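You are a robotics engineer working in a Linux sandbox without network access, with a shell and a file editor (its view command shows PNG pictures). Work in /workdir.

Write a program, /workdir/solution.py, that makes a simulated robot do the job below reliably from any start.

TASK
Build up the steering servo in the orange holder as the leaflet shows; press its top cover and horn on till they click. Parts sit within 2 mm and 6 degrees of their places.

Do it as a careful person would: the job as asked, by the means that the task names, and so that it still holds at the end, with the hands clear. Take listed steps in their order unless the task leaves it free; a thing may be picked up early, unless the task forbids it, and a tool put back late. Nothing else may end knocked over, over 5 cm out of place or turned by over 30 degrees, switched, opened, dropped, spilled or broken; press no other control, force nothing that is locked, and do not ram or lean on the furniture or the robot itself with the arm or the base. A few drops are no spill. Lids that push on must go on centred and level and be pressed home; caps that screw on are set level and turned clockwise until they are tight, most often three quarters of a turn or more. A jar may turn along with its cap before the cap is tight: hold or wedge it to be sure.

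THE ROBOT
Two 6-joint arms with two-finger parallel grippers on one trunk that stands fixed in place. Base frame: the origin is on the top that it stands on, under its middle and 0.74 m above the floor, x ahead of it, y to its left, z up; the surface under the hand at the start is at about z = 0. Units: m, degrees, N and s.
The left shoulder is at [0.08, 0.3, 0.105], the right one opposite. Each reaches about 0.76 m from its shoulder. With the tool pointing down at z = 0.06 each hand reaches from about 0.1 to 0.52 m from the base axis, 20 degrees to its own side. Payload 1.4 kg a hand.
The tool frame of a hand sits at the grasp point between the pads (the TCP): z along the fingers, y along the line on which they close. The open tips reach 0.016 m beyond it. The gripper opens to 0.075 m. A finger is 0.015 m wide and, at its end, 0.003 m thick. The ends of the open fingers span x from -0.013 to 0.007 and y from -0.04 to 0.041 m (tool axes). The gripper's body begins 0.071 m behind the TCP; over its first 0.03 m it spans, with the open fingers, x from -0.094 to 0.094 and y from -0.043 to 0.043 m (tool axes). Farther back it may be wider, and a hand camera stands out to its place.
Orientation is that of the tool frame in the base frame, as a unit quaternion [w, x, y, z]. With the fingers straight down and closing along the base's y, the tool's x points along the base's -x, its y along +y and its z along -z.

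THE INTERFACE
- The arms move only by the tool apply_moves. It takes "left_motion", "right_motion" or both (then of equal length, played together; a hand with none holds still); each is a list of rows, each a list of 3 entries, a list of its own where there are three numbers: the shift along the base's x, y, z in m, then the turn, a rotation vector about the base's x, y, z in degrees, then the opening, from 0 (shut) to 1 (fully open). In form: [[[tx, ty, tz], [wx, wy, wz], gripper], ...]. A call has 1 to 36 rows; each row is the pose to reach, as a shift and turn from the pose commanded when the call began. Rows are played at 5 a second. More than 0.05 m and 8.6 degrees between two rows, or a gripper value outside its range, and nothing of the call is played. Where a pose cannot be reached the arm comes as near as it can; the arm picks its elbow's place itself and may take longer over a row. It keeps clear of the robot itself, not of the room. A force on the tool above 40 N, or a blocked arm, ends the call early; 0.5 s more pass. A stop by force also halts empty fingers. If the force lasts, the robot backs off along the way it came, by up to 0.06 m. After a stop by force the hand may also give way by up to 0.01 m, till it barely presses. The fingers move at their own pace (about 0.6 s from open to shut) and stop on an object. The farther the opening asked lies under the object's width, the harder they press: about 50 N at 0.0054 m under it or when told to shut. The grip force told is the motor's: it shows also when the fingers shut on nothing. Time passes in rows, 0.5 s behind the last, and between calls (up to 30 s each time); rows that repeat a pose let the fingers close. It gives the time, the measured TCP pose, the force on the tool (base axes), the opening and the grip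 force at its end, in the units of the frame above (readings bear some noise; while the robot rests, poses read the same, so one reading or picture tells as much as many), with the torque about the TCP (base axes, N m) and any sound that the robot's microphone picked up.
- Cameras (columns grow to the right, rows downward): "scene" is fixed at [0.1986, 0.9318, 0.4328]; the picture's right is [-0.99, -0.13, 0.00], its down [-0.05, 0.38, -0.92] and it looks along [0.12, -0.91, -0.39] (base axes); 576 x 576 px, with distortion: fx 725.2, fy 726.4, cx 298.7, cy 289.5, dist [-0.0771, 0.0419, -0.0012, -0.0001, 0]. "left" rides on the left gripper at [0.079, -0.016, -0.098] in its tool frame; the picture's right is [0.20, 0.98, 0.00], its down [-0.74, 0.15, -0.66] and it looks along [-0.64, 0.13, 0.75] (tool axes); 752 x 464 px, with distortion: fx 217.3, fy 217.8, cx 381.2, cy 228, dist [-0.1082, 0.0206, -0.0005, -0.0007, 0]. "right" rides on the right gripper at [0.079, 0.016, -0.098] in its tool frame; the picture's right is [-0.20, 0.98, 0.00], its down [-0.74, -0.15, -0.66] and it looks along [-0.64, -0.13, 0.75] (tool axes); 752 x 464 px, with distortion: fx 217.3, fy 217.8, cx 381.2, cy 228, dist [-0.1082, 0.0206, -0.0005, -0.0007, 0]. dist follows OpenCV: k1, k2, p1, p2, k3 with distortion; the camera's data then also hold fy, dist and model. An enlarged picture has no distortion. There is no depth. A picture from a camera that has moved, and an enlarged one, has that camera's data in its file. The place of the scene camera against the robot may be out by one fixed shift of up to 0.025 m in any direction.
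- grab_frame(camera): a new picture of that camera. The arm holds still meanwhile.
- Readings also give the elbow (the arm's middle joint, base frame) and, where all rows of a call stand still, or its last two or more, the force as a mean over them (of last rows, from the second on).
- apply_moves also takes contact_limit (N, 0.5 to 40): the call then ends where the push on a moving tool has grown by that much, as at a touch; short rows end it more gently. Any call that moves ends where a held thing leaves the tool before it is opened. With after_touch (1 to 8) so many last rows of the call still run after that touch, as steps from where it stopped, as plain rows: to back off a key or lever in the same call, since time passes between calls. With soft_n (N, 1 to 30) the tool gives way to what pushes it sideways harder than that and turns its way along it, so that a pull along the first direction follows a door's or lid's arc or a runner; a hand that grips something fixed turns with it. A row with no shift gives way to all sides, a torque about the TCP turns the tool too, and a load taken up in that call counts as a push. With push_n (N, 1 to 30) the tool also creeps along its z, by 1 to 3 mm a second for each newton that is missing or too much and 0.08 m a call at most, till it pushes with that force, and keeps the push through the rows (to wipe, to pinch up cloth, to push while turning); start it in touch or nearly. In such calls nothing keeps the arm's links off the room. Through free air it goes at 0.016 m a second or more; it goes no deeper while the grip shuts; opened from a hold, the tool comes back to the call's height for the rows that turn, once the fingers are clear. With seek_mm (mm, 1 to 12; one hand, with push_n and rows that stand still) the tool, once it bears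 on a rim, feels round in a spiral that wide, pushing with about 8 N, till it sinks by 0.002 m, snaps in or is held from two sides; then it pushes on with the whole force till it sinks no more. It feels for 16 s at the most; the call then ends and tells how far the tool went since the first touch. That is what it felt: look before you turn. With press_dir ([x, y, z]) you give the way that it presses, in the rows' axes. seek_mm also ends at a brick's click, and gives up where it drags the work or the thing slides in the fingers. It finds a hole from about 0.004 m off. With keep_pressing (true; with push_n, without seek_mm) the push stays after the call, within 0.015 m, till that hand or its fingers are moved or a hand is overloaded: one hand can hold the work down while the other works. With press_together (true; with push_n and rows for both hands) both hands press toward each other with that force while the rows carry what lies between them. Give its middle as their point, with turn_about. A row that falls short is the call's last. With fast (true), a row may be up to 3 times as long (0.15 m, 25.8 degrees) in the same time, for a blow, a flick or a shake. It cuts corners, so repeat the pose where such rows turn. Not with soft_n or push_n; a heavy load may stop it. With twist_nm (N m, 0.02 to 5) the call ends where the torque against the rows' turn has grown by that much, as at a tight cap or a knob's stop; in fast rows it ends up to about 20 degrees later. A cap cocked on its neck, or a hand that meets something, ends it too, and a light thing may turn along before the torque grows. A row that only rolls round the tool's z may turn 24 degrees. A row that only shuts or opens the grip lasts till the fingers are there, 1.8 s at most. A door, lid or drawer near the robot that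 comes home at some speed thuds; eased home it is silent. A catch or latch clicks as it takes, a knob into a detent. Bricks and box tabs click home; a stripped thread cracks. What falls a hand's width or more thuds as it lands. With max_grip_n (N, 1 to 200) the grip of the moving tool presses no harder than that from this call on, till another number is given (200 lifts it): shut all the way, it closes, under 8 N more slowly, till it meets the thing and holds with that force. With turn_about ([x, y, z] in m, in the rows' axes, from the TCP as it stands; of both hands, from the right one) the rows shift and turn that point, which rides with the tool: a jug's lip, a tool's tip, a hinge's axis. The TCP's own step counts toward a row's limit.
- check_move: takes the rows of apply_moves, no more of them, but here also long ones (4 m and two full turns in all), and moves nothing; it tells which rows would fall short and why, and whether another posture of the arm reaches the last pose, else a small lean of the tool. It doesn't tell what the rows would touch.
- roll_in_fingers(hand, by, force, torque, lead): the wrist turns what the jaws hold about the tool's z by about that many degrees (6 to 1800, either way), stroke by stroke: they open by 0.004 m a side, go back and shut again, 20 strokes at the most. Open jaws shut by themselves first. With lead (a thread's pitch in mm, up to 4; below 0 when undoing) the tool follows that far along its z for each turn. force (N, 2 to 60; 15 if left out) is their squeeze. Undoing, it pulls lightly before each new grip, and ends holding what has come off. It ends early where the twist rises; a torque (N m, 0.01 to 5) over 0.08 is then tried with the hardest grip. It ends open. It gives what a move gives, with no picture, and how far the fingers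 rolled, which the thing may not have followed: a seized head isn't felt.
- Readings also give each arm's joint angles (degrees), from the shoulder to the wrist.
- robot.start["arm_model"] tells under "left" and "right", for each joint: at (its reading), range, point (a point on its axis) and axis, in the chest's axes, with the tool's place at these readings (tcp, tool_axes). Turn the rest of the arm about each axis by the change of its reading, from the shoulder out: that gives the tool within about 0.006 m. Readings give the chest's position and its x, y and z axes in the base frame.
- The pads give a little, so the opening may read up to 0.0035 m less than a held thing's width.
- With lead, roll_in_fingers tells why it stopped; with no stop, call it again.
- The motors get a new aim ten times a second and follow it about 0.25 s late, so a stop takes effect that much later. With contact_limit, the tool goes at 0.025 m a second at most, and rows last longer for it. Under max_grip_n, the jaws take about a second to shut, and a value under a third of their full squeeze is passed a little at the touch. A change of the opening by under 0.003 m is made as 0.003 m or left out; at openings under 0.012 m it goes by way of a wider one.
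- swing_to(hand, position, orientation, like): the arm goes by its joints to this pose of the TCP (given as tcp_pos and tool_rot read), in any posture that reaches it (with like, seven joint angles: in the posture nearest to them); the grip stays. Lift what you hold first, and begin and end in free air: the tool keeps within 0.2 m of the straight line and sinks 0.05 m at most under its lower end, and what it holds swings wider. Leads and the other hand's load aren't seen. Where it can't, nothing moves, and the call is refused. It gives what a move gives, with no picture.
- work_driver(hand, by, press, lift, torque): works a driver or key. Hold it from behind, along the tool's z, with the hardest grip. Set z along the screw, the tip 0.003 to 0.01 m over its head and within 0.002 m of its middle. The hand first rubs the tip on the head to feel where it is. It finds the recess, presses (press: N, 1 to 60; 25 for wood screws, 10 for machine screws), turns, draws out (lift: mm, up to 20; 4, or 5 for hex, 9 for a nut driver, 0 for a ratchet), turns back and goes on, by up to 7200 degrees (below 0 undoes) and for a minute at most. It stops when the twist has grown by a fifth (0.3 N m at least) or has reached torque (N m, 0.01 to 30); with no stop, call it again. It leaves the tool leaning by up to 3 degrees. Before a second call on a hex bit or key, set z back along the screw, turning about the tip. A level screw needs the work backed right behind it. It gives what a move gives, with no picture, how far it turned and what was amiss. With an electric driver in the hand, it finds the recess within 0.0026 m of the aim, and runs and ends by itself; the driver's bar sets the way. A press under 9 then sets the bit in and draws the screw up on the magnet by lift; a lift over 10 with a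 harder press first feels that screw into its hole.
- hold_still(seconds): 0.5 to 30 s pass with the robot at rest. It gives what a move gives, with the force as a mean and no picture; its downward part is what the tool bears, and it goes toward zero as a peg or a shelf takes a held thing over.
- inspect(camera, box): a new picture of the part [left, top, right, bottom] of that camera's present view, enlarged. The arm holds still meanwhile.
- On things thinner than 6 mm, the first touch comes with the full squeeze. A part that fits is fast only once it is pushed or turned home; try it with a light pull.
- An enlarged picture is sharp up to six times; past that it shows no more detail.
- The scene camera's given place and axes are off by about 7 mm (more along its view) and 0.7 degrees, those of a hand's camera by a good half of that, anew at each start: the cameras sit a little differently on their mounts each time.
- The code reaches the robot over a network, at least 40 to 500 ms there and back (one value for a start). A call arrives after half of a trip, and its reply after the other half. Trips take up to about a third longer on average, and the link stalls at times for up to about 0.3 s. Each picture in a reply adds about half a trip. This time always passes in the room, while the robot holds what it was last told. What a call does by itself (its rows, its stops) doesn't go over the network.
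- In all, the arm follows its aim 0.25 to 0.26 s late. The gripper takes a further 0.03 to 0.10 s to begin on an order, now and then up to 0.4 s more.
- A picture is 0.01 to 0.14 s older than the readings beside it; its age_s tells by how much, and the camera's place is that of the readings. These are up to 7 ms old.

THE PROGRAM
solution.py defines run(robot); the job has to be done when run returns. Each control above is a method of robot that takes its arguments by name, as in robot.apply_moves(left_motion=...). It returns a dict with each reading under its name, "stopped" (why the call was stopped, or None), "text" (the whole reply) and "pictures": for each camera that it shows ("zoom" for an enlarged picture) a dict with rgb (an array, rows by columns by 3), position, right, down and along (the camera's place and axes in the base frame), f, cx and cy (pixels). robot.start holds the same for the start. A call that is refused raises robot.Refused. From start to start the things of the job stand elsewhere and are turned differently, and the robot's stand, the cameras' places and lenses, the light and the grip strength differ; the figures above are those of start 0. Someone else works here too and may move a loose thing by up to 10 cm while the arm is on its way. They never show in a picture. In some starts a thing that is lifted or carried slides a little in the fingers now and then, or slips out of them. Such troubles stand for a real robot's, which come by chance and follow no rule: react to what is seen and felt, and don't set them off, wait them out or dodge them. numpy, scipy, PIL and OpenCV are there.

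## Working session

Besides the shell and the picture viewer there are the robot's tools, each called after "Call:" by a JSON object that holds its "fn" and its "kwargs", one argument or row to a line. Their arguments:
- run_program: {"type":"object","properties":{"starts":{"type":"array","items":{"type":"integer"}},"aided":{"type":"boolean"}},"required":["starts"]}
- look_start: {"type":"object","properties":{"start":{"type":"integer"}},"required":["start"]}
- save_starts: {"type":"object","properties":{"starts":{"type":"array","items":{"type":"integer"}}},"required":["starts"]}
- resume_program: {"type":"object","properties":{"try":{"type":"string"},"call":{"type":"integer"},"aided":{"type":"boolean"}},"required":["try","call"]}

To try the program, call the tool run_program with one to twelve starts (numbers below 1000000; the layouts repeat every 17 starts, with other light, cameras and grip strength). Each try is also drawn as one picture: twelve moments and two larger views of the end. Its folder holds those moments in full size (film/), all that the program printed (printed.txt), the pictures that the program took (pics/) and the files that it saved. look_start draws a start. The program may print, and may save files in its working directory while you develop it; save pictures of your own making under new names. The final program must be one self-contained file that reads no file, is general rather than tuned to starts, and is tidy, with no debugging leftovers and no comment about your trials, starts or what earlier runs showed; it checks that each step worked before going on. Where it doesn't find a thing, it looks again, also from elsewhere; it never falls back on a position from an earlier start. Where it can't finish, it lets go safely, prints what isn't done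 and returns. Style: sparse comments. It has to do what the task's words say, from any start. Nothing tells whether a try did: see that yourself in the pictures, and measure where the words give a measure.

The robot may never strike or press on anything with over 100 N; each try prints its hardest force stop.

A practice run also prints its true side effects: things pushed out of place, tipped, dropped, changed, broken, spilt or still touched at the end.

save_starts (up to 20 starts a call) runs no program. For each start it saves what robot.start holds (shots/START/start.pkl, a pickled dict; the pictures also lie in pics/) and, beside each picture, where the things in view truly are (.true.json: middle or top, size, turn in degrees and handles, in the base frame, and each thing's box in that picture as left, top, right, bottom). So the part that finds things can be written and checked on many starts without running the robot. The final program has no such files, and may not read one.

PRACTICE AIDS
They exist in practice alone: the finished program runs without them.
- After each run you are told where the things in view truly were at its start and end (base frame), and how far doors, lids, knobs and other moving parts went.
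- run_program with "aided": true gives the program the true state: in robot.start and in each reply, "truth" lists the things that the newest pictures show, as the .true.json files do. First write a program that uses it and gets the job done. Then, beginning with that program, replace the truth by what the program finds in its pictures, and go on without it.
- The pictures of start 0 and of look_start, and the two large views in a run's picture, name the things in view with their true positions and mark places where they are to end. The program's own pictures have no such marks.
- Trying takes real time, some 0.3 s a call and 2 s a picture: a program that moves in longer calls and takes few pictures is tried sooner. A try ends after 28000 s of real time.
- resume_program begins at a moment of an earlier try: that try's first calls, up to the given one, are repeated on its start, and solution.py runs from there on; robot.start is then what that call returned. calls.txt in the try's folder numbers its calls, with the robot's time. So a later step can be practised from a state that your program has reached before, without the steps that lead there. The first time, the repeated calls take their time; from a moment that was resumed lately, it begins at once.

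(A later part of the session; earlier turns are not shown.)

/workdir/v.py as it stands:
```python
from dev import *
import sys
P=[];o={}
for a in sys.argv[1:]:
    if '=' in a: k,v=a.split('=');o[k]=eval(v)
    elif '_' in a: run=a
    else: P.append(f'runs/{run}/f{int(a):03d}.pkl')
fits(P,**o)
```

Call:
{"fn": "run_program", "kwargs": {
  "starts": [0]
}}

```text
start 0: the program crashed; ended at 287 s after 282 calls; force stops 0; side effects: sv output is still touched; sv bearing is still touched; picture: runs/011_start0/film.png
truly, at the start (base frame, m): servo case middle [0.268, -0.006, 0.03], turned 123.0 degrees; servo gear middle [0.356, 0.273, 0.024], turned -123.0 degrees; servo gear middle [0.413, 0.36, 0.025], turned -123.0 degrees; servo gear middle [0.457, 0.331, 0.025], turned -123.0 degrees; output gear middle [0.385, 0.317, 0.034], turned -123.0 degrees; ball bearing middle [0.428, 0.288, 0.023], turned -123.0 degrees; dust seal middle [0.399, 0.245, 0.022], turned -123.0 degrees; servo top cover middle [0.221, -0.107, 0.015], turned 56.0 degrees; servo horn middle [0.324, 0.209, 0.006], turned -69.0 degrees; peg block middle [0.406, 0.302, 0.013], turned -123.0 degrees; notebook middle [0.191, -0.438, 0.007], turned -143.0 degrees; leaflet middle [0.562, 0.001, 0.133], turned -126.0 degrees
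truly, at the end (base frame, m): servo case middle [0.319, 0.099, 0.036], turned -135.0 degrees; servo gear middle [0.319, 0.1, 0.048], turned 92.0 degrees; servo gear middle [0.307, 0.088, 0.053], turned 168.0 degrees; servo gear middle [0.32, 0.1, 0.058], turned -97.0 degrees; output gear middle [0.307, 0.088, 0.071], turned 130.0 degrees; ball bearing middle [0.308, 0.088, 0.068], turned -168.0 degrees; dust seal middle [0.399, 0.245, 0.022], turned -124.0 degrees; servo top cover middle [0.221, -0.107, 0.015], turned 56.0 degrees; servo horn middle [0.324, 0.209, 0.006], turned -69.0 degrees; notebook middle [0.191, -0.438, 0.007], turned -143.0 degrees; peg block middle [0.406, 0.302, 0.013], turned -124.0 degrees; leaflet middle [0.562, 0.001, 0.133], turned -126.0 degrees
 0.7/0.2 [frame:1.00 plate:1.00 rim:0.95 screws:0.80]
  at [-0.3   1.17 28.87  0.12 -0.34  0.  ] mouth 20.0 load 1.1 [-0.1  0.1  0.2]
  f121 l holder ok q=0.96 n=524 (308.1,98.2,0.5 yaw -134.0 tilt 0.2) fix 0.7/0.1 [frame:1.00 plate:1.00 rim:0.94 screws:0.80]
  at [-0.23 -0.89 20.61 -0.42  0.09  0.  ] mouth 20.0 load -0.0 [ 1.   0.4 -0.1]
  f122 l holder ok q=0.97 n=529 (308.8,98.8,0.0 yaw -133.9 tilt 0.0) fix 0.2/0.0 [frame:1.00 plate:1.00 rim:0.96 screws:0.80]
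  at [-0.22  0.04 20.92 -0.09  0.3  -0.  ] mouth 20.0 load -1.1 [ 0.2 -1.1  0.9]
  f123 l holder ok q=0.97 n=528 (308.8,99.1,0.0 yaw -134.0 tilt 0.1) fix 0.3/0.1 [frame:1.00 plate:0.99 rim:0.96 screws:0.79]
  at [-0.07  0.1  19.08 -0.01  0.29  0.  ] mouth 20.0 load 0.5 [ 1.1  1.  -0.3]
  f124 l holder ok q=0.97 n=530 (308.8,99.4,-0.3 yaw -133.6 tilt 0.1) fix 0.6/0.2 [frame:1.00 plate:1.00 rim:0.95 screws:0.79]
  at [ 0.6   1.11 15.14  0.2   0.05  0.  ] mouth 20.0 load 1.6 [-0.1 -0.3  0.3]
  f125 l holder ok q=0.96 n=531 (308.3,99.2,0.2 yaw -133.7 tilt 0.2) fix 0.4/0.1 [frame:1.00 plate:1.00 rim:0.95 screws:0.79]
  at [ 0.6   0.94  6.82 -0.01 -0.11  0.  ] mouth 20.0 load 0.7 [-0.5 -0.8 -0.2]
  f126 l holder ok q=0.96 n=522 (308.8,98.6,0.0 yaw -133.9 tilt 0.1) fix 0.3/0.0 [frame:1.00 plate:1.00 rim:0.95 screws:0.79]
  at [0.21 0.14 0.89 0.08 0.09 0.  ] mouth 20.0 load 0.8 [-0.5 -0.7  1.1]
  f127 l holder ok q=0.97 n=526 (308.6,98.7,-0.1 yaw -133.9 tilt 0.2) fix 0.1/0.1 [frame:1.00 plate:1.00 rim:0.96 screws:0.82]
  at [0.18 0.1  0.81 0.14 0.08 0.  ] mouth 20.0 load 2.6 [-0.4 -1.   2.3]
  f128 l holder ok q=0.97 n=524 (308.5,99.2,-0.3 yaw -133.8 tilt 0.1) fix 0.4/0.0 [frame:1.00 plate:1.00 rim:0.95 screws:0.79]
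  at [ 0.02  0.27  0.76  0.03 -0.02  0.  ] mouth 20.0 load 4.1 [-3.4  1.4 -0.2]
  load f129 0.44 78 [ 0.07  0.02 -0.08 -0.25  0.14 -0.18] [ 2.28  0.14 15.07] inner:0.54 outer:0.52 race:0.25 14.8
Traceback (most recent call last):
  File "solution.py", line 1007, in run
    job.place(*job.take(part))
    ~~~~~~~~~^^^^^^^^^^^^^^^^^
  File "solution.py", line 983, in place
    self.check_load(arm)
    ~~~~~~~~~~~~~~~^^^^^
  File "solution.py", line 949, in check_load
    raise Trouble(f'the {part.name} is not in the fingers')
<run_path>.Trouble: the ball bearing is not in the fingers
```

```bash
cd /workdir && grep -v "l holder ok" runs/011_start0/printed.txt | cut -c1-150 | head -150
```

```text
  f002 l peg block ok q=0.99 n=192 (393.7,304.6,-0.3 yaw -122.4 tilt 0.5) fix 0.5/0.3 [slab:0.99]
  f003 l case ok q=0.82 n=191 (263.9,-4.8,-0.2 yaw 123.9 tilt 0.6) fix 0.2/0.2 [body:0.95 foot:0.57 motor:1.00 pins:0.72]
  f004 l top cover ok q=0.94 n=292 (218.3,-108.4,0.6 yaw 56.2 tilt 0.3) fix 0.2/0.1 [body:0.92 ring:0.97]
  f005 l horn ok q=0.98 n=183 (318.5,211.0,-2.3 yaw 21.3 tilt 0.2) fix 0.6/0.1 [bore:1.00 disc:0.96 holes:1.00]
ink [np.float64(0.0004464285714285714), np.float64(0.26796875)]
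== case
plan case 7.9 left [ 10.   303.99  46.14]
  f007 l case ok q=0.97 n=179 (258.5,-7.5,1.1 yaw 124.2 tilt 0.7) fix 1.0/0.2 [body:1.00 foot:0.96 motor:1.00 pins:0.83]
  f008 l case ok q=0.96 n=270 (257.3,-7.1,0.5 yaw 124.1 tilt 0.5) fix 0.6/0.3 [body:1.00 foot:0.95 motor:1.00 pins:0.77]
  miss [ -6.66   0.57 -23.35  -0.01  -0.15   0.33]
  f009 l case ok q=0.94 n=258 (257.0,-6.9,-0.1 yaw 123.9 tilt 0.3) fix 0.2/0.1 [body:0.99 foot:1.00 motor:1.00 pins:0.67]
  miss [ 1.06 -0.03  0.7  -0.17 -0.07 -0.02]
  gap 31.4 39.2
  load f010 0.88 202 [-0.17  0.2   2.5   0.18  0.15 -0.11] [ 5.08 -0.19 36.45] body:1.00 foot:0.85 motor:1.00 pins:0.59 31.4
  load f011 0.78 176 [-0.19  0.01 -0.12  0.1   0.19  0.19] [ 4.91 -0.21 36.6 ] body:0.87 foot:0.96 motor:0.95 pins:0.36 31.4
  at [-0.1  -0.17 25.27 -0.45 -0.02 -0.01] mouth 18.0 load -0.7 [-0.1 -0.7 -1. ]
  at [-0.2  -0.09 15.04 -0.02 -0.05 -0.02] mouth 18.0 load -1.8 [-0.5 -0.7 -1.1]
  at [ 0.06  0.33 10.34 -0.06 -0.12 -0.1 ] mouth 18.0 load -0.5 [ 0.3  0.1 -0.3]
  at [ 0.04 -0.35  3.49 -0.03 -0.11  0.3 ] mouth 18.0 load -0.0 [ 0.1 -0.1 -0.8]
  at [ 0.01  0.42  0.42 -0.05 -0.12  0.08] mouth 18.0 load 1.4 [ 0.4 -1.1  1.2]
  load f018 0.59 132 [-1.01 -0.4  -0.56 -0.42 -0.02  0.15] [ 4.01  0.19 37.32] body:0.86 foot:0.02 motor:1.00 pins:0.37 31.4
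  set f020 0.94 [-0.66  0.11 -0.07 -0.25  0.01  0.09] body:1.00 motor:1.00 pins:0.74
== white gear
plan white gear 8.6 left [   0.     -5.04 -148.86]
  f021 l peg block ok q=0.97 n=153 (392.1,307.0,-0.6 yaw -122.3 tilt 0.6) fix 0.8/0.3 [slab:0.97]
  f022 l white gear ok q=0.99 n=172 (342.3,276.5,19.7 yaw -122.3 tilt 0.4) fix 0.2/0.0 [bore:1.00 teeth:0.99]
  miss [ -1.12   1.06 -22.42   0.07  -0.53  -0.13]
  f023 l white gear ok q=0.98 n=171 (341.9,275.2,19.5 yaw -122.5 tilt 0.3) fix 0.3/0.1 [bore:1.00 teeth:0.97]
  miss [-0.48  1.45 -0.71  0.02  0.23 -0.11]
  f024 l white gear ok q=0.98 n=171 (341.7,274.9,20.0 yaw -122.5 tilt 0.3) fix 0.0/0.1 [bore:1.00 teeth:0.97]
  miss [-0.71  0.57 -0.7   0.04  0.06 -0.11]
  gap 20.7 18.4
  load f025 0.81 93 [-0.81  1.88  2.52  1.86 -3.2  -0.28] [ 0.66 -0.16 13.19] bore:0.83 teeth:0.80 20.7
  load f026 0.85 98 [-0.12  0.11 -0.24 -0.21 -0.06 -0.05] [ 0.5  -0.12 13.43] bore:0.44 teeth:0.93 20.7
  at [ 0.11  0.61 30.41 -0.31 -0.26  0.  ] mouth 21.0 load 1.1 [0.7 0.2 0.1]
  at [-1.88 -0.57 23.37 -0.01 -0.21  0.  ] mouth 21.0 load 1.4 [ 0.3 -0.1  0.4]
  at [ 0.57 -0.3  20.41 -0.04 -0.01 -0.  ] mouth 21.0 load -1.0 [ 0.4 -0.3 -0.1]
  at [ 0.98  0.17 20.97 -0.03 -0.07  0.  ] mouth 21.0 load -3.1 [ 0.3 -1.4 -0.5]
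  at [ 0.15 -0.65 24.43 -0.03 -0.07  0.  ] mouth 21.0 load -1.6 [ 0.7  0.  -0.3]
  at [-0.7   0.07 24.09  0.35  0.27  0.  ] mouth 21.0 load -0.5 [-0.2  0.5  0.3]
  at [ 0.27 -0.4  23.62 -0.02  0.28 -0.  ] mouth 21.0 load 0.2 [-0.7  0.5 -0.5]
  at [ 0.79 -0.13 22.94 -0.03 -0.17  0.  ] mouth 21.0 load 0.1 [-0.2  0.7 -0.7]
  at [ 0.51 -0.36 23.02 -0.03 -0.16 -0.  ] mouth 21.0 load 0.1 [-0.7  0.9 -1. ]
  at [-0.38  0.61 23.    0.04 -0.04  0.  ] mouth 21.0 load 0.0 [ 0.2 -0.1  1. ]
  at [-0.36  0.64 23.03  0.05 -0.04  0.  ] mouth 21.0 load 0.0 [ 0.  -0.3 -0.9]
  at [-0.45  0.55 23.08  0.06 -0.04  0.  ] mouth 21.0 load 0.0 [-0.5  0.1  1. ]
  at [-0.45  0.53 23.08  0.06 -0.05  0.  ] mouth 21.0 load 0.1 [0.1 0.9 0. ]
  at [-0.52  0.48 23.1   0.05 -0.05  0.  ] mouth 21.0 load 0.2 [ 0.5  0.  -0.7]
  at [-0.06 -1.11 21.89 -0.02  0.27 -0.  ] mouth 21.0 load -0.9 [ 0.5 -0.7  1.9]
  at [ 0.28 -0.68 22.45 -0.03  0.16  0.  ] mouth 21.0 load -1.1 [0.8 0.3 0.7]
  at [ 0.9   0.12 23.28  0.06 -0.27  0.  ] mouth 21.0 load -1.0 [-1.   0.4  0.1]
  at [ 0.16 -0.65 23.82 -0.17  0.13  0.  ] mouth 21.0 load -0.1 [-1.2  0.8 -0.4]
  at [ 0.07 -0.67 23.54 -0.18  0.12 -0.  ] mouth 21.0 load 0.6 [ 0.7 -0.7  0.8]
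  at [-0.11  1.18 21.63 -0.14  0.    0.  ] mouth 21.0 load -0.7 [ 0.3 -0.1 -0.2]
  at [-0.75  1.66 22.64  0.35  0.02 -0.  ] mouth 21.0 load -1.2 [-0.9  0.1 -0.4]
  at [-1.27  0.07 23.39 -0.07 -0.06  0.  ] mouth 21.0 load -1.0 [-0.5  0.1 -0.4]
  at [-0.81 -0.4  23.44 -0.06 -0.05  0.  ] mouth 21.0 load -0.5 [-0.1  0.1 -0.5]
  at [ 0.97 -0.68 22.65 -0.01 -0.14  0.  ] mouth 21.0 load -0.8 [ 0.5 -1.9  0.6]
  at [ 0.98 -0.64 22.63 -0.03 -0.16  0.  ] mouth 21.0 load -1.1 [ 0.4 -0.3 -0.1]
  load f053 0.79 91 [-0.1   0.1  -0.16  0.04  0.19 -0.14] [ 0.37 -0.09 13.59] bore:0.44 teeth:0.86 20.7
  set f055 0.88 [-0.58  0.43  1.46 -0.08 -0.1   5.2 ] bore:0.67 teeth:0.90
== brass gear
plan brass gear 8.0 left [   0.    -79.22 -148.86]
  f056 l peg block ok q=1.00 n=154 (393.2,308.5,-1.6 yaw -122.5 tilt 0.6) fix 1.2/0.4 [slab:1.00]
  f057 l brass gear ok q=0.92 n=170 (399.1,364.1,19.5 yaw -122.5 tilt 0.5) fix 0.4/0.1 [bore:1.00 teeth:0.91]
  miss [  0.01   0.48 -24.26  -0.3   -0.17   0.21]
  f058 l brass gear ok q=0.95 n=177 (398.7,364.9,20.0 yaw -122.2 tilt 0.4) fix 0.0/0.1 [bore:0.96 teeth:0.95]
  miss [ 0.3   0.32  0.75  0.02 -0.21 -0.27]
  gap 21.8 19.4
  load f059 0.8 101 [-0.01  0.04  1.65 -0.11  0.36 -0.02] [ 1.73  0.03 12.59] bore:0.29 teeth:0.92 21.8
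  load f060 0.79 100 [-0.03 -0.04  0.11 -0.09  0.02  0.  ] [ 1.78  0.02 12.48] bore:0.12 teeth:0.95 21.8
  at [-0.77  1.41 25.37 -0.06 -0.13  0.  ] mouth 16.5 load 1.0 [ 1.  -0.7  1. ]
  at [ 0.84 -0.27 16.67 -0.26 -0.33  0.  ] mouth 16.5 load -0.7 [ 0.5 -0.5 -0.1]
  at [ 0.48 -0.   17.11 -0.09  0.04  0.  ] mouth 16.5 load -2.0 [0.3 0.4 0.5]
  at [ 0.03  0.36 18.49 -0.06  0.18  0.  ] mouth 16.5 load -2.0 [-0.3  0.5 -1.2]
  at [ 0.01  0.39 18.49 -0.09  0.17 -0.  ] mouth 16.5 load -2.0 [0.1 0.6 0.1]
  at [ 0.05 -0.1  18.68 -0.12  0.03  0.  ] mouth 16.5 load -1.8 [ 0.5 -1.3 -0.6]
  at [-0.76 -0.02 16.92  0.19  0.18  0.  ] mouth 16.5 load 0.1 [ 0.3 -0.2  0. ]
  at [-0.24 -0.03 15.11  0.35 -0.08  0.  ] mouth 16.5 load 0.1 [-1.9  2.4 -0.9]
  at [-0.39  0.1  13.81  0.38  0.02 -0.  ] mouth 16.5 load 2.6 [ 0.5 -0.3  0.3]
  at [-0.21 -0.02  4.13 -0.17  0.13 -0.  ] mouth 16.5 load 1.3 [-1.   0.3 -0.1]
  at [-0.49  0.05  3.5  -0.09  0.17  0.  ] mouth 16.5 load 5.4 [-0.2 -0.9  4.2]
  load f073 0.81 104 [ 0.17  0.21 -0.33  0.25 -0.2   0.03] [ 1.51  0.06 12.82] bore:0.50 teeth:0.88 21.8
  set f075 0.78 [ 0.38  0.    1.31 -0.13  0.19  3.44] bore:0.05 teeth:0.87
== black gear
plan black gear 6.7 left [10.    5.59 31.14]
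  f076 l peg block ok q=1.00 n=227 (392.4,305.9,-2.5 yaw -122.4 tilt 0.5) fix 2.2/0.4 [slab:1.00]
  f077 l black gear ok q=0.89 n=147 (442.5,333.7,20.5 yaw -122.6 tilt 0.5) fix 0.4/0.1 [bore:1.00 teeth:0.87]
  miss [ -3.7    1.99 -19.96   0.09  -0.01   0.23]
  f078 l black gear ok q=0.88 n=135 (442.5,333.3,19.6 yaw -122.5 tilt 0.4) fix 0.2/0.1 [bore:1.00 teeth:0.86]
  miss [-0.49  0.03 -3.16  0.09 -0.3  -0.23]
  f079 l black gear ok q=0.90 n=140 (442.3,333.4,19.9 yaw -122.5 tilt 0.5) fix 0.1/0.1 [bore:1.00 teeth:0.89]
  miss [-0.21 -0.54 -1.23 -0.2  -0.15 -0.09]
  f080 l black gear ok q=0.88 n=136 (442.3,333.9,20.1 yaw -122.4 tilt 0.2) fix 0.0/0.0 [bore:1.00 teeth:0.87]
  miss [ 0.65 -0.53  1.64 -0.08  0.17 -0.21]
  gap 21.8 19.4
  load f081 0.87 81 [ 0.21 -0.25 -0.28 -0.11 -0.19  0.93] [ 2.57 -0.01 13.94] bore:1.00 teeth:0.84 21.8
  load f082 0.83 77 [-0.1   0.11 -0.13 -0.08  0.14  0.03] [ 2.45  0.   14.1 ] bore:1.00 teeth:0.79 21.8
  at [-0.3   0.06 19.3  -0.29  0.16 -0.  ] mouth 12.0 load -0.3 [0.  0.4 0. ]
  at [ 0.24 -0.43 10.94  0.05 -0.34  0.  ] mouth 12.0 load 0.2 [ 0.3 -1.  -0.4]
  at [ 0.33 -0.46 10.85  0.14 -0.1  -0.  ] mouth 12.0 load 0.6 [-0.5 -0.5 -1.1]
  at [ 0.39 -0.54 10.27 -0.23  0.1   0.  ] mouth 12.0 load 0.4 [-0.7  0.1 -0.7]
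  at [ 0.46 -0.31  4.72 -0.18 -0.02  0.  ] mouth 12.0 load 0.8 [ 0.3  0.7 -0.4]
  at [ 0.44 -0.18  0.67 -0.03 -0.17  0.  ] mouth 12.0 load 2.3 [0.1 0.4 1.6]
  at [ 0.49 -0.15  0.66 -0.02 -0.17 -0.  ] mouth 12.0 load 3.9 [ 0.4 -1.3  2.4]
  load f091 0.76 71 [ 0.13 -0.15  0.18  0.06  0.    0.07] [ 2.61 -0.01 13.88] bore:0.53 teeth:0.82 21.8
  set f093 0.78 [ 0.75  0.21  1.17 -0.09 -0.08  2.8 ] bore:0.06 teeth:0.86
== output gear
plan output gear 8.8 left [   0.    -41.48 -148.86]
  f094 l peg block ok q=1.00 n=254 (391.8,307.3,-0.6 yaw -122.4 tilt 0.3) fix 0.5/0.2 [slab:1.00]
  f095 l output gear ok q=0.96 n=135 (370.0,320.2,19.7 yaw -122.5 tilt 0.5) fix 0.1/0.1 [bore:1.00 teeth:0.95]
  miss [ -1.61   0.24 -24.03  -0.21  -0.09  -0.1 ]
  f096 l output gear ok q=0.96 n=136 (369.8,320.4,20.2 yaw -122.5 tilt 0.4) fix 0.2/0.1 [bore:1.00 teeth:0.96]
  miss [-0.25 -0.33  0.01 -0.31 -0.22 -0.11]
  gap 20.7 18.1
  load f097 0.96 75 [ 0.08  0.47  2.04 -0.04  0.32  0.26] [ 1.82  0.01 13.44] bore:1.00 teeth:0.95 20.7
  load f098 0.95 75 [ 0.01  0.1  -0.18 -0.02  0.02  0.03] [ 1.72  0.01 13.62] bore:1.00 teeth:0.94 20.7
  at [-0.75 -0.77 16.16 -0.2  -0.13  0.  ] mouth 7.5 load 1.0 [ 1.6  0.  -0.1]
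  at [-0.07 -0.55  8.65 -0.22 -0.1   0.  ] mouth 7.5 load 0.2 [0.1 0.2 1. ]
  at [ 1.24  0.26  7.88 -0.   -0.23  0.  ] mouth 7.5 load -1.2 [-1.7  1.9 -1.8]
  at [-0.16  0.87  9.65  0.24 -0.1   0.  ] mouth 7.5 load -1.1 [-0.2  0.1 -0.5]
  at [-0.13  0.18  9.83 -0.14 -0.07  0.  ] mouth 7.5 load -0.7 [ 0.  -0.8  0.1]
  at [-0.88  0.17  7.04 -0.11  0.27  0.  ] mouth 7.5 load 0.3 [ 0.3 -1.4  0.3]
  at [-0.15  0.15  5.02 -0.09  0.24  0.  ] mouth 7.5 load -0.6 [ 0.7 -1.4 -0.8]
  at [-0.18 -0.02  1.25  0.24  0.19 -0.  ] mouth 7.5 load 1.7 [ 0.  -0.4  1.1]
  at [-0.31 -0.01  1.13  0.08  0.15  0.  ] mouth 7.5 load 3.7 [-0.3 -0.5  2.9]
  load f109 0.85 67 [-0.02 -0.19  0.23  0.08  0.02  0.08] [ 1.91 -0.   13.39] bore:1.00 teeth:0.82 20.7
  set f111 0.85 [-0.31  0.35  1.68 -0.25  0.11  6.14] bore:1.00 teeth:0.84
== ball bearing
plan ball bearing 8.4 left [   0.   -106.13 -148.86]
  f112 l peg block ok q=1.00 n=192 (393.0,307.5,-1.8 yaw -122.4 tilt 0.2) fix 1.6/0.3 [slab:1.00]
  f113 l ball bearing ok q=0.75 n=149 (415.2,292.8,19.7 yaw -121.5 tilt 0.1) fix 0.1/0.1 [inner:1.00 outer:0.97 race:0.43]
  miss [ -0.19   0.83 -23.92  -0.55  -0.14   0.13]
  f114 l ball bearing ok q=0.75 n=167 (414.9,291.5,19.2 yaw -119.3 tilt 0.1) fix 0.3/0.0 [inner:1.00 outer:0.94 race:0.45]
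  miss [ 1.38 -0.89 -0.31  0.3   0.2   0.06]
  f115 l ball bearing ok q=0.74 n=163 (414.7,290.9,19.7 yaw -118.4 tilt 0.2) fix 0.1/0.0 [inner:0.98 outer:0.93 race:0.46]
  miss [ 1.73 -0.34  0.11  0.2   0.14  0.15]
  f116 l ball bearing ok q=0.74 n=167 (414.9,290.7,19.8 yaw -118.1 tilt 0.1) fix 0.0/0.0 [inner:1.00 outer:0.92 race:0.44]
  miss [ 0.75  1.03  0.76 -0.27 -0.17 -0.44]
  gap 14.8 19.0
  load f117 0.73 127 [ 0.11  0.07 -0.29  0.   -0.36 -0.16] [ 2.82  0.05 14.37] inner:0.84 outer:0.88 race:0.46 14.8
  load f118 0.7 122 [ 0.44  0.18 -0.62  0.2  -0.56 -1.58] [ 2.35  0.14 14.99] inner:0.84 outer:0.78 race:0.45 14.8
  at [-0.3   1.17 28.87  0.12 -0.34  0.  ] mouth 20.0 load 1.1 [-0.1  0.1  0.2]
  at [-0.23 -0.89 20.61 -0.42  0.09  0.  ] mouth 20.0 load -0.0 [ 1.   0.4 -0.1]
  at [-0.22  0.04 20.92 -0.09  0.3  -0.  ] mouth 20.0 load -1.1 [ 0.2 -1.1  0.9]
  at [-0.07  0.1  19.08 -0.01  0.29  0.  ] mouth 20.0 load 0.5 [ 1.1  1.  -0.3]
  at [ 0.6   1.11 15.14  0.2   0.05  0.  ] mouth 20.0 load 1.6 [-0.1 -0.3  0.3]
  at [ 0.6   0.94  6.82 -0.01 -0.11  0.  ] mouth 20.0 load 0.7 [-0.5 -0.8 -0.2]
  at [0.21 0.14 0.89 0.08 0.09 0.  ] mouth 20.0 load 0.8 [-0.5 -0.7  1.1]
  at [0.18 0.1  0.81 0.14 0.08 0.  ] mouth 20.0 load 2.6 [-0.4 -1.   2.3]
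```

```bash
cd /workdir && python3 v.py 011_start0 11 26 60 82 98 118 20 55 124 n=420
```

```text
(no output)
```

View /workdir/pics/a.png

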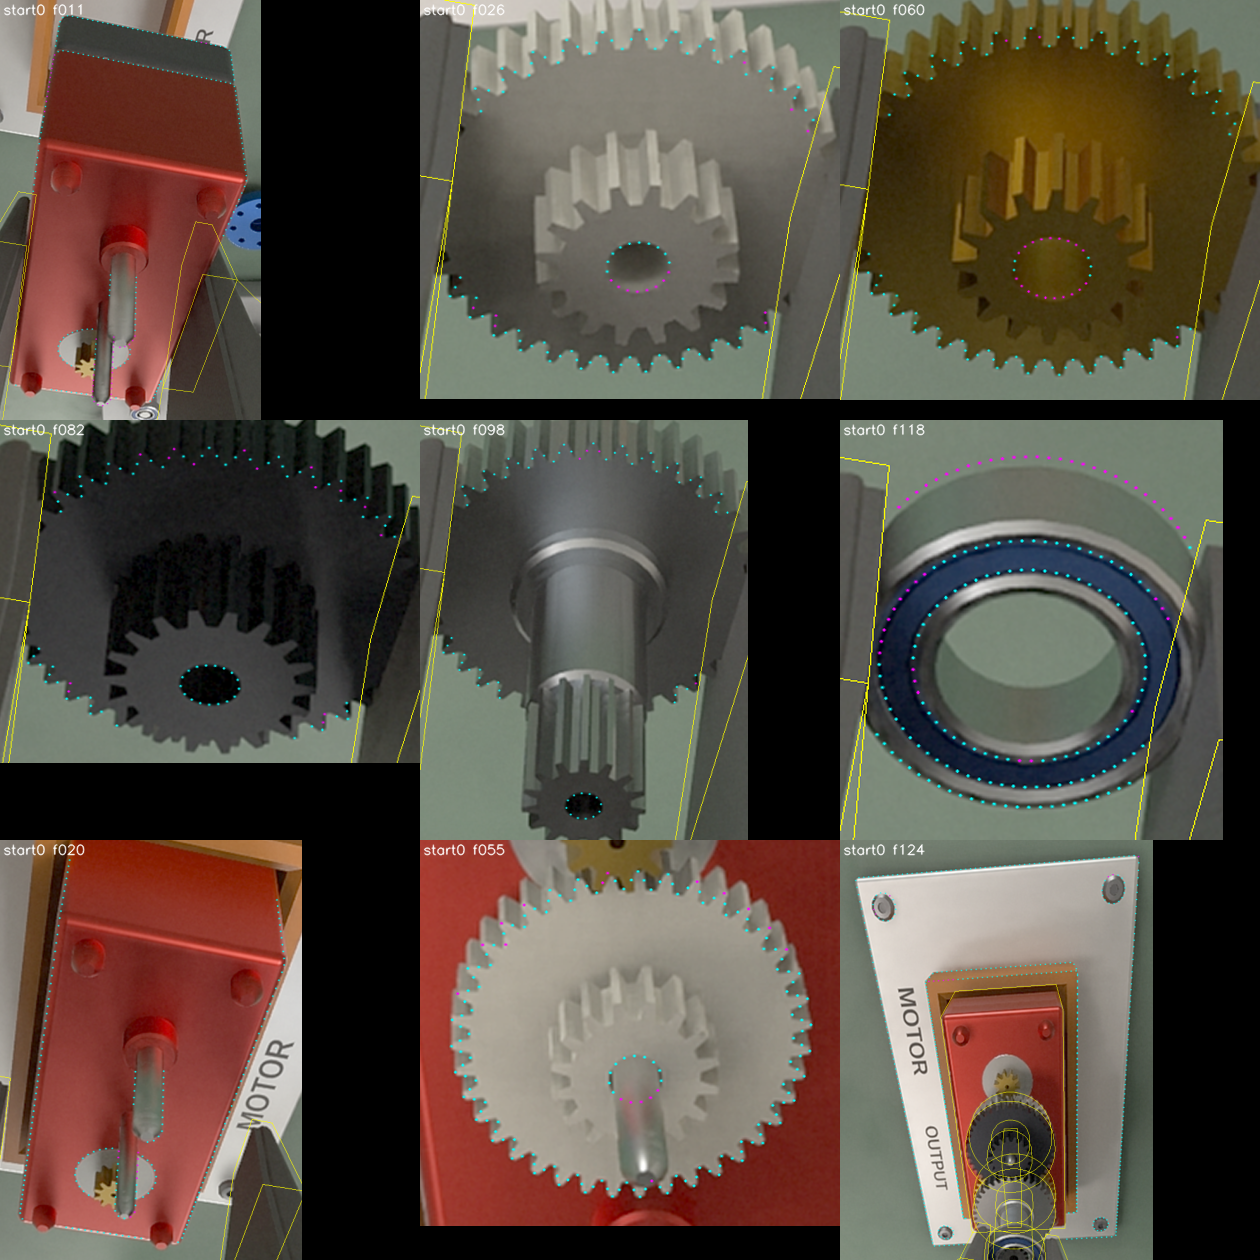

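```bash
cd /workdir && ls && wc -l src/*.py x/*.py && cat src/a_geo.py src/b_vis.py
```

```text
b1.py
b2.py
b3.py
b4.py
b5.py
b6.py
b7.py
b8.py
blockT.pkl
build.py
dev.py
explib.py
gearviews.pkl
kin.py
lib.py
m1.py
obs.pkl
pics
runs
shots
solution.py
src
start0
t1.py
t2.py
t3.py
t4.py
t5.py
tr.py
util.py
v.py
vis.py
x
  109 src/a_geo.py
  199 src/b_vis.py
  208 src/c_arm.py
  166 src/d_parts.py
  174 src/e_bench.py
  152 src/f_job.py
   19 x/collect.py
    8 x/survey.py
   28 x/trace.py
 1063 total
"""Builds the steering servo in the orange holder. Lengths are in mm, angles in degrees."""
import itertools

import cv2
import numpy as np
from numpy.linalg import inv, norm
from scipy.ndimage import gaussian_filter1d
from scipy.spatial import ConvexHull
from scipy.spatial.transform import Rotation


class Trouble(Exception):
    """A step did not work; it may be tried again."""


# ---------------------------------------------------------------- geometry

def frame(R=None, p=(0, 0, 0)):
    T = np.eye(4)
    if R is not None:
        T[:3, :3] = R
    T[:3, 3] = p
    return T


def rot(v):
    return cv2.Rodrigues(np.radians(np.asarray(v, float)))[0]


def rotvec(R):
    return Rotation.from_matrix(R).as_rotvec(degrees=True)


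def flat(x, y, z=0, yaw=0):
    return frame(rot([0, 0, yaw]), (x, y, z))


def nudge(T, d):
    return T @ frame(rot(d[3:]), d[:3])


def twist(T):
    return np.r_[T[:3, 3], rotvec(T[:3, :3])]


def shifted(T, d):
    return frame(None, d) @ T


def raised(T, h):
    return shifted(T, (0, 0, h))


def carry(T, P):
    return np.asarray(P, float) @ T[:3, :3].T + T[:3, 3]


def heading(T):
    return np.degrees(np.arctan2(T[1, 0] - T[0, 1], T[0, 0] + T[1, 1]))


def tilt(T):
    return np.degrees(np.arccos(np.clip(T[2, 2], -1, 1)))


def level(T, z):
    return flat(T[0, 3], T[1, 3], z, heading(T))


def wrap(a, period=360):
    return (a + period / 2) % period - period / 2


def ring(r, z, x=0, y=0, n=48):
    a = np.arange(n) * 2 * np.pi / n
    return np.c_[x + r * np.cos(a), y + r * np.sin(a), np.full(n, float(z))]


def drum(r, z0, z1, x=0, y=0):
    return np.r_[ring(r, z0, x, y), ring(r, z1, x, y)]


def teeth(n, r, z):
    a = (np.arange(n)[:, None] + [-0.02, 0.15, 0.43, 0.6]).ravel() * 2 * np.pi / n
    radii = np.tile([r - 0.6, r + 0.58, r + 0.58, r - 0.6], n)
    return np.c_[radii * np.cos(a), radii * np.sin(a), np.full(4 * n, float(z))]


def grid(xs, ys, zs):
    return np.array(list(itertools.product(xs, ys, zs)), float)


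def rect(a, b, z, r=0.01, x=0):
    t = np.radians(np.linspace(0, 90, 5))
    return np.concatenate([
        np.c_[x + sx * (a - r) + r * np.cos(t + k * np.pi / 2), sy * (b - r) + r * np.sin(t + k * np.pi / 2), [z] * 5]
        for k, (sx, sy) in enumerate(((1, 1), (-1, 1), (-1, -1), (1, -1)))])


def box(a, b, z0, z1, r=0.01, top=0.0, bottom=0.0, x=0):
    """A box with half sides a and b, rounded at its upright, top and bottom edges."""
    layers = []
    for z, bevel, inward in ((z0, bottom, 1), (z1, top, -1)):
        for u in np.radians([0, 22, 45, 68, 90] if bevel else [0]):
            inset = bevel * (1 - np.cos(u))
            layers.append(rect(a - inset, b - inset, z + inward * bevel * (1 - np.sin(u)), max(r - inset, 0.01), x))
    return np.concatenate(layers)


# ---------------------------------------------------------------- fitting outlines to pictures

class Shot:
    """A picture, split into brightness, red-green and green-blue."""

    def __init__(self, pic):
        self.rgb = pic['rgb']
        self.h, self.w = self.rgb.shape[:2]
        self.f = np.array([pic['f'], pic.get('fy', pic['f'])])
        self.c = np.array([pic['cx'], pic['cy']])
        self.dist = pic.get('dist')
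        self.told = frame(np.array([pic['right'], pic['down'], pic['along']]).T, np.array(pic['position']) * 1e3)
        r, g, b = cv2.split(cv2.GaussianBlur(self.rgb.astype(np.float32), (0, 0), 0.7))
        s = r + g + b + 30
        self.ch = np.dstack([np.log(s), (r - g) / s, (g - b) / s])
        self.hidden = []

    def project(self, T, P):
        C = carry(T, P)
        x = C[..., :2] / np.maximum(C[..., 2:], 1.0)
        if self.dist is not None:
            k1, k2, p1, p2, _ = self.dist
            r2 = np.minimum((x * x).sum(-1, keepdims=True), 6)
            x = x * (1 + k1 * r2 + k2 * r2 * r2) + 2 * x[..., :1] * x[..., 1:] * [p1, p2] + (r2 + 2 * x * x) * [p2, p1]
        return x * self.f + self.c

    def ground(self, camera, uv, z):
        """Where the rays through these pixels meet the level z."""
        x = (np.reshape(uv, (-1, 2)) - self.c) / self.f
        if self.dist is not None:
            seen = x.copy()
            for _ in range(12):
                r2 = np.minimum((x * x).sum(-1, keepdims=True), 6)
                x = seen / (1 + self.dist[0] * r2 + self.dist[1] * r2 * r2)
        d = np.c_[x, np.ones(len(x))] @ camera[:3, :3].T
        return camera[:3, 3] + d * (z - camera[2, 3]) / np.minimum(d[:, 2:], -1e-3)

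    def hull(self, T, P):
        uv = self.project(T, P)
        i = cv2.convexHull(np.clip(uv, -2e4, 2e4).astype(np.float32), returnPoints=False).ravel()
        return i, uv[i]

    def shows(self, uv, hidden=None, margin=3):
        ok = (uv > 4).all(1) & (uv < [self.w - 5, self.h - 5]).all(1)
        for poly in self.hidden if hidden is None else hidden:
            e = np.roll(poly, -1, 0) - poly
            n = np.c_[e[:, 1], -e[:, 0]] / (norm(e, axis=1)[:, None] + 1e-9)
            ok &= (uv @ n.T - (n * poly).sum(1)).max(1) > margin
        return ok

    def colours(self):
        """Maps of the plain colours, judged against the green mat; 0.5 where the view is blocked."""
        rgb = cv2.GaussianBlur(self.rgb.astype(np.float32), (0, 0), 0.8) + 1
        r, g, b = cv2.split(rgb)
        green = (g > 1.12 * r) & (g > b) & (g > 25)
        mat = np.median(rgb[green] if green.mean() > 0.02 else rgb.reshape(-1, 3), 0)
        h, s, v = cv2.split(cv2.cvtColor(rgb * np.float32([0.77, 1, 0.84] / mat), cv2.COLOR_RGB2HSV))
        mat = (h > 95) & (h < 175) & (s > 0.1) & (s < 0.42)
        maps = dict(mat=mat, other=~mat, pale=~mat & (s < 0.22) & (v > 1.3), grey=~mat & (s < 0.3) & (v > 0.6),
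                    dark=~mat & (v < 0.7) & (s < 0.45), red=((h < 14) | (h > 340)) & (s > 0.45),
                    orange=(h > 14) & (h < 34) & (s > 0.55), brass=(h > 34) & (h < 60) & (s > 0.5),
                    green=(h > 110) & (h < 165) & (s > 0.42), blue=(h > 195) & (h < 245) & (s > 0.45))
        blocked = np.ones((self.h, self.w), np.uint8)
        blocked[1:-1, 1:-1] = 0
        for poly in self.hidden:
            cv2.fillConvexPoly(blocked, np.int32(np.clip(poly, -2e4, 2e4)), 1)
        return {name: np.where(blocked, 0.5, m).astype(np.float32) for name, m in maps.items()}


def sample(image, uv):
    g = np.float32(uv).reshape(len(uv), -1, 2)
    v = cv2.remap(image, g[..., 0], g[..., 1], cv2.INTER_LINEAR, borderMode=cv2.BORDER_REPLICATE)
    return v.reshape(uv.shape[:-1] + image.shape[2:])


class Piece:
    """A convex solid or mark, or a toothed loop. It hides the pieces after it in a model.

    cue weighs the picture's channels so that their sum is higher inside the outline than outside.
    """

    def __init__(self, P, cue=None, name='', either=False, hides=True, loop=False, weight=1.0, above=-1e3):
        self.P, self.cue, self.name, self.above = np.asarray(P, float), cue, name, above
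        self.either, self.hides, self.loop, self.weight = either, hides, loop, weight


def outline(shot, T, model, step=5):
    """Points and outward normals along the visible outlines of a model."""
    hidden, edges = list(shot.hidden), []
    for piece in model:
        i, cover = shot.hull(T, piece.P)
        if len(i) < 3:
            continue
        if piece.cue is not None:
            P = piece.P if piece.loop else piece.P[i]
            poly = shot.project(T, P)
            e = np.roll(poly, -1, 0) - poly
            length = norm(e, axis=1)
            run = np.r_[0, np.cumsum(length)]
            if piece.loop:
                s = run[:-1] + length / 2
            else:
                n = int(np.clip(run[-1] / step, 12, 500))
                s = (np.arange(n) + 0.5) * run[-1] / n
            j = np.searchsorted(run, s) - 1
            t = ((s - run[j]) / length[j])[:, None]
            X = P[j] * (1 - t) + np.roll(P, -1, 0)[j] * t
            uv, N = shot.project(T, X), np.c_[e[j, 1], -e[j, 0]] / length[j, None]
            ok = shot.shows(uv, hidden) & (X[:, 2] > piece.above)
            if ok.any():
                edges.append(dict(piece=piece, X=X[ok], uv=uv[ok], N=N[ok]))
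        if piece.hides:
            hidden.append(cover)
    return edges


def seek_edges(shot, T, model, reach):
    edges = outline(shot, T, model)
    across, off = np.arange(-reach - 3, reach + 4), np.arange(-reach, reach + 1)
    for edge in edges:
        piece, N = edge['piece'], edge['N']
        along = np.arange(-1, 2) if piece.loop else np.arange(-2, 3)
        grid = (edge['uv'][:, None, None] + (N[:, ::-1] * [-1, 1])[:, None, None] * along[:, None, None]
                + N[:, None, None] * across[:, None])
        profile = sample(shot.ch, grid).mean(1) @ np.float32(piece.cue)
        d = -gaussian_filter1d(profile, 1.0, axis=1, order=1)[:, 2:-2]
        d = np.abs(d) if piece.either else d
        mid = d[:, 1:-1]
        peak = (mid >= d[:, :-2]) & (mid > d[:, 2:]) & (mid > 0)
        score = np.sqrt(mid * peak) * np.exp(-0.5 * (off / (0.8 * reach)) ** 2)
        j, rows = score.argmax(1), np.arange(len(d))
        a, b, c = d[rows, j], d[rows, j + 1], d[rows, j + 2]
        edge['off'] = off[j] + np.clip(0.5 * (a - c) / np.minimum(a - 2 * b + c, -1e-9), -0.5, 0.5)
        edge['w'] = np.clip((b - 0.008) / 0.03, 0, 1) * peak[rows, j] * piece.weight
    return edges


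class Fit:
    """The pose T of a model before the camera, pulled onto the picture's edges."""

    def __init__(self, shot, T, model, sigma, reaches=(12, 8, 5, 3, 2), prior=None):
        prior = T if prior is None else prior
        stiff = np.array(sigma, float) ** -2
        self.T, self.quality, self.count, self.share = T, 0.0, 0, {}
        for reach in reaches:
            edges = seek_edges(shot, T, model, reach)
            if not edges:
                return
            X, N, uv, off, strength = (np.concatenate([e[k] for e in edges]) for k in ('X', 'N', 'uv', 'off', 'w'))
            J = np.array([((shot.project(nudge(T, d), X) - uv) * N).sum(1) for d in np.eye(6) * 0.01]).T / 0.01
            drift, x = twist(inv(prior) @ T), np.zeros(6)
            for c in np.geomspace(reach, max(reach / 4, 0.7), 6):
                w = strength / (1 + ((off - J @ x) / c) ** 2) ** 2 / (2 * c) ** 2
                H = J.T @ (J * w[:, None]) + np.diag(stiff)
                x = np.linalg.solve(H, J.T @ (w * off) - drift * stiff)
            T = nudge(T, x)
        good = (np.abs(off - J @ x) < 1.2) & (strength > 0.1)
        names = np.array([e['piece'].name for e in edges for _ in e['X']])
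        self.T, self.cov, self.quality, self.count = T, inv(H), good.mean(), good.sum()
        self.share = {name: good[names == name].mean() for name in set(names.tolist())}


def slide(shot, poses, model, reach, steps=14):
    """Ranks the poses, each shifted across the picture by up to reach pixels to where it fits best."""
    k = max(1.0, reach / steps)
    blurred = cv2.GaussianBlur(shot.ch, (0, 0), 0.7 * k)
    gx, gy = (cv2.Sobel(blurred, cv2.CV_32F, *a) * k / 8 for a in ((1, 0), (0, 1)))
    s = np.arange(-reach, reach + 0.1, k)
    shifts = np.stack(np.meshgrid(s, s), -1).reshape(-1, 2)
    slopes = {p.cue: np.dstack([gx @ np.float32(p.cue), gy @ np.float32(p.cue)]) for p in model if p.cue}
    ranked = []
    for T in poses:
        total, n = np.zeros(len(shifts)), 15.0
        for edge in outline(shot, T, model, 4 * k):
            piece, N = edge['piece'], np.float32(edge['N'])
            g = sample(slopes[piece.cue], np.float32(edge['uv'])[:, None] + np.float32(shifts))
            d = -g[..., 0] * N[:, :1] - g[..., 1] * N[:, 1:]
            d = (np.abs(d) if piece.either else d) - 0.5 * np.abs(g[..., 0] * N[:, 1:] - g[..., 1] * N[:, :1])
            total += np.tanh(np.maximum(d, 0) / 0.05).sum(0) * piece.weight
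            n += len(N) * piece.weight
        j = total.argmax()
        depth = carry(T, model[-1].P.mean(0))[2]
        ranked.append((total[j] / n, shifted(T, np.r_[shifts[j] / shot.f * depth, 0])))
    return [T for _, T in sorted(ranked, key=lambda r: -r[0])]


def match(shot, T, model, reach, turns=(0,), slant=1.0):
    """The best fit of a model within reach of a pose, turned by one of these angles and tipped by about slant."""
    middle = carry(T, model[-1].P.mean(0))
    depths = (0, -0.04, 0.04, -0.08, 0.08)[:1 if reach < 10 else 3 if slant < 2 else 5]
    poses = [shifted(T, middle * d) @ flat(0, 0, 0, a) for a in turns for d in depths]
    pixels = reach * shot.f[0] / middle[2]
    first = int(np.clip(pixels / 7, 3, 12))
    sigma = (reach, reach, reach, slant, slant, 6)
    fits = [Fit(shot, P, model, sigma, sorted({first, (first + 3) // 2, 3}, reverse=True) + [2, 2])
            for P in slide(shot, poses, model, pixels)[:4]]
    return max(fits, key=lambda f: f.count * f.quality)
```

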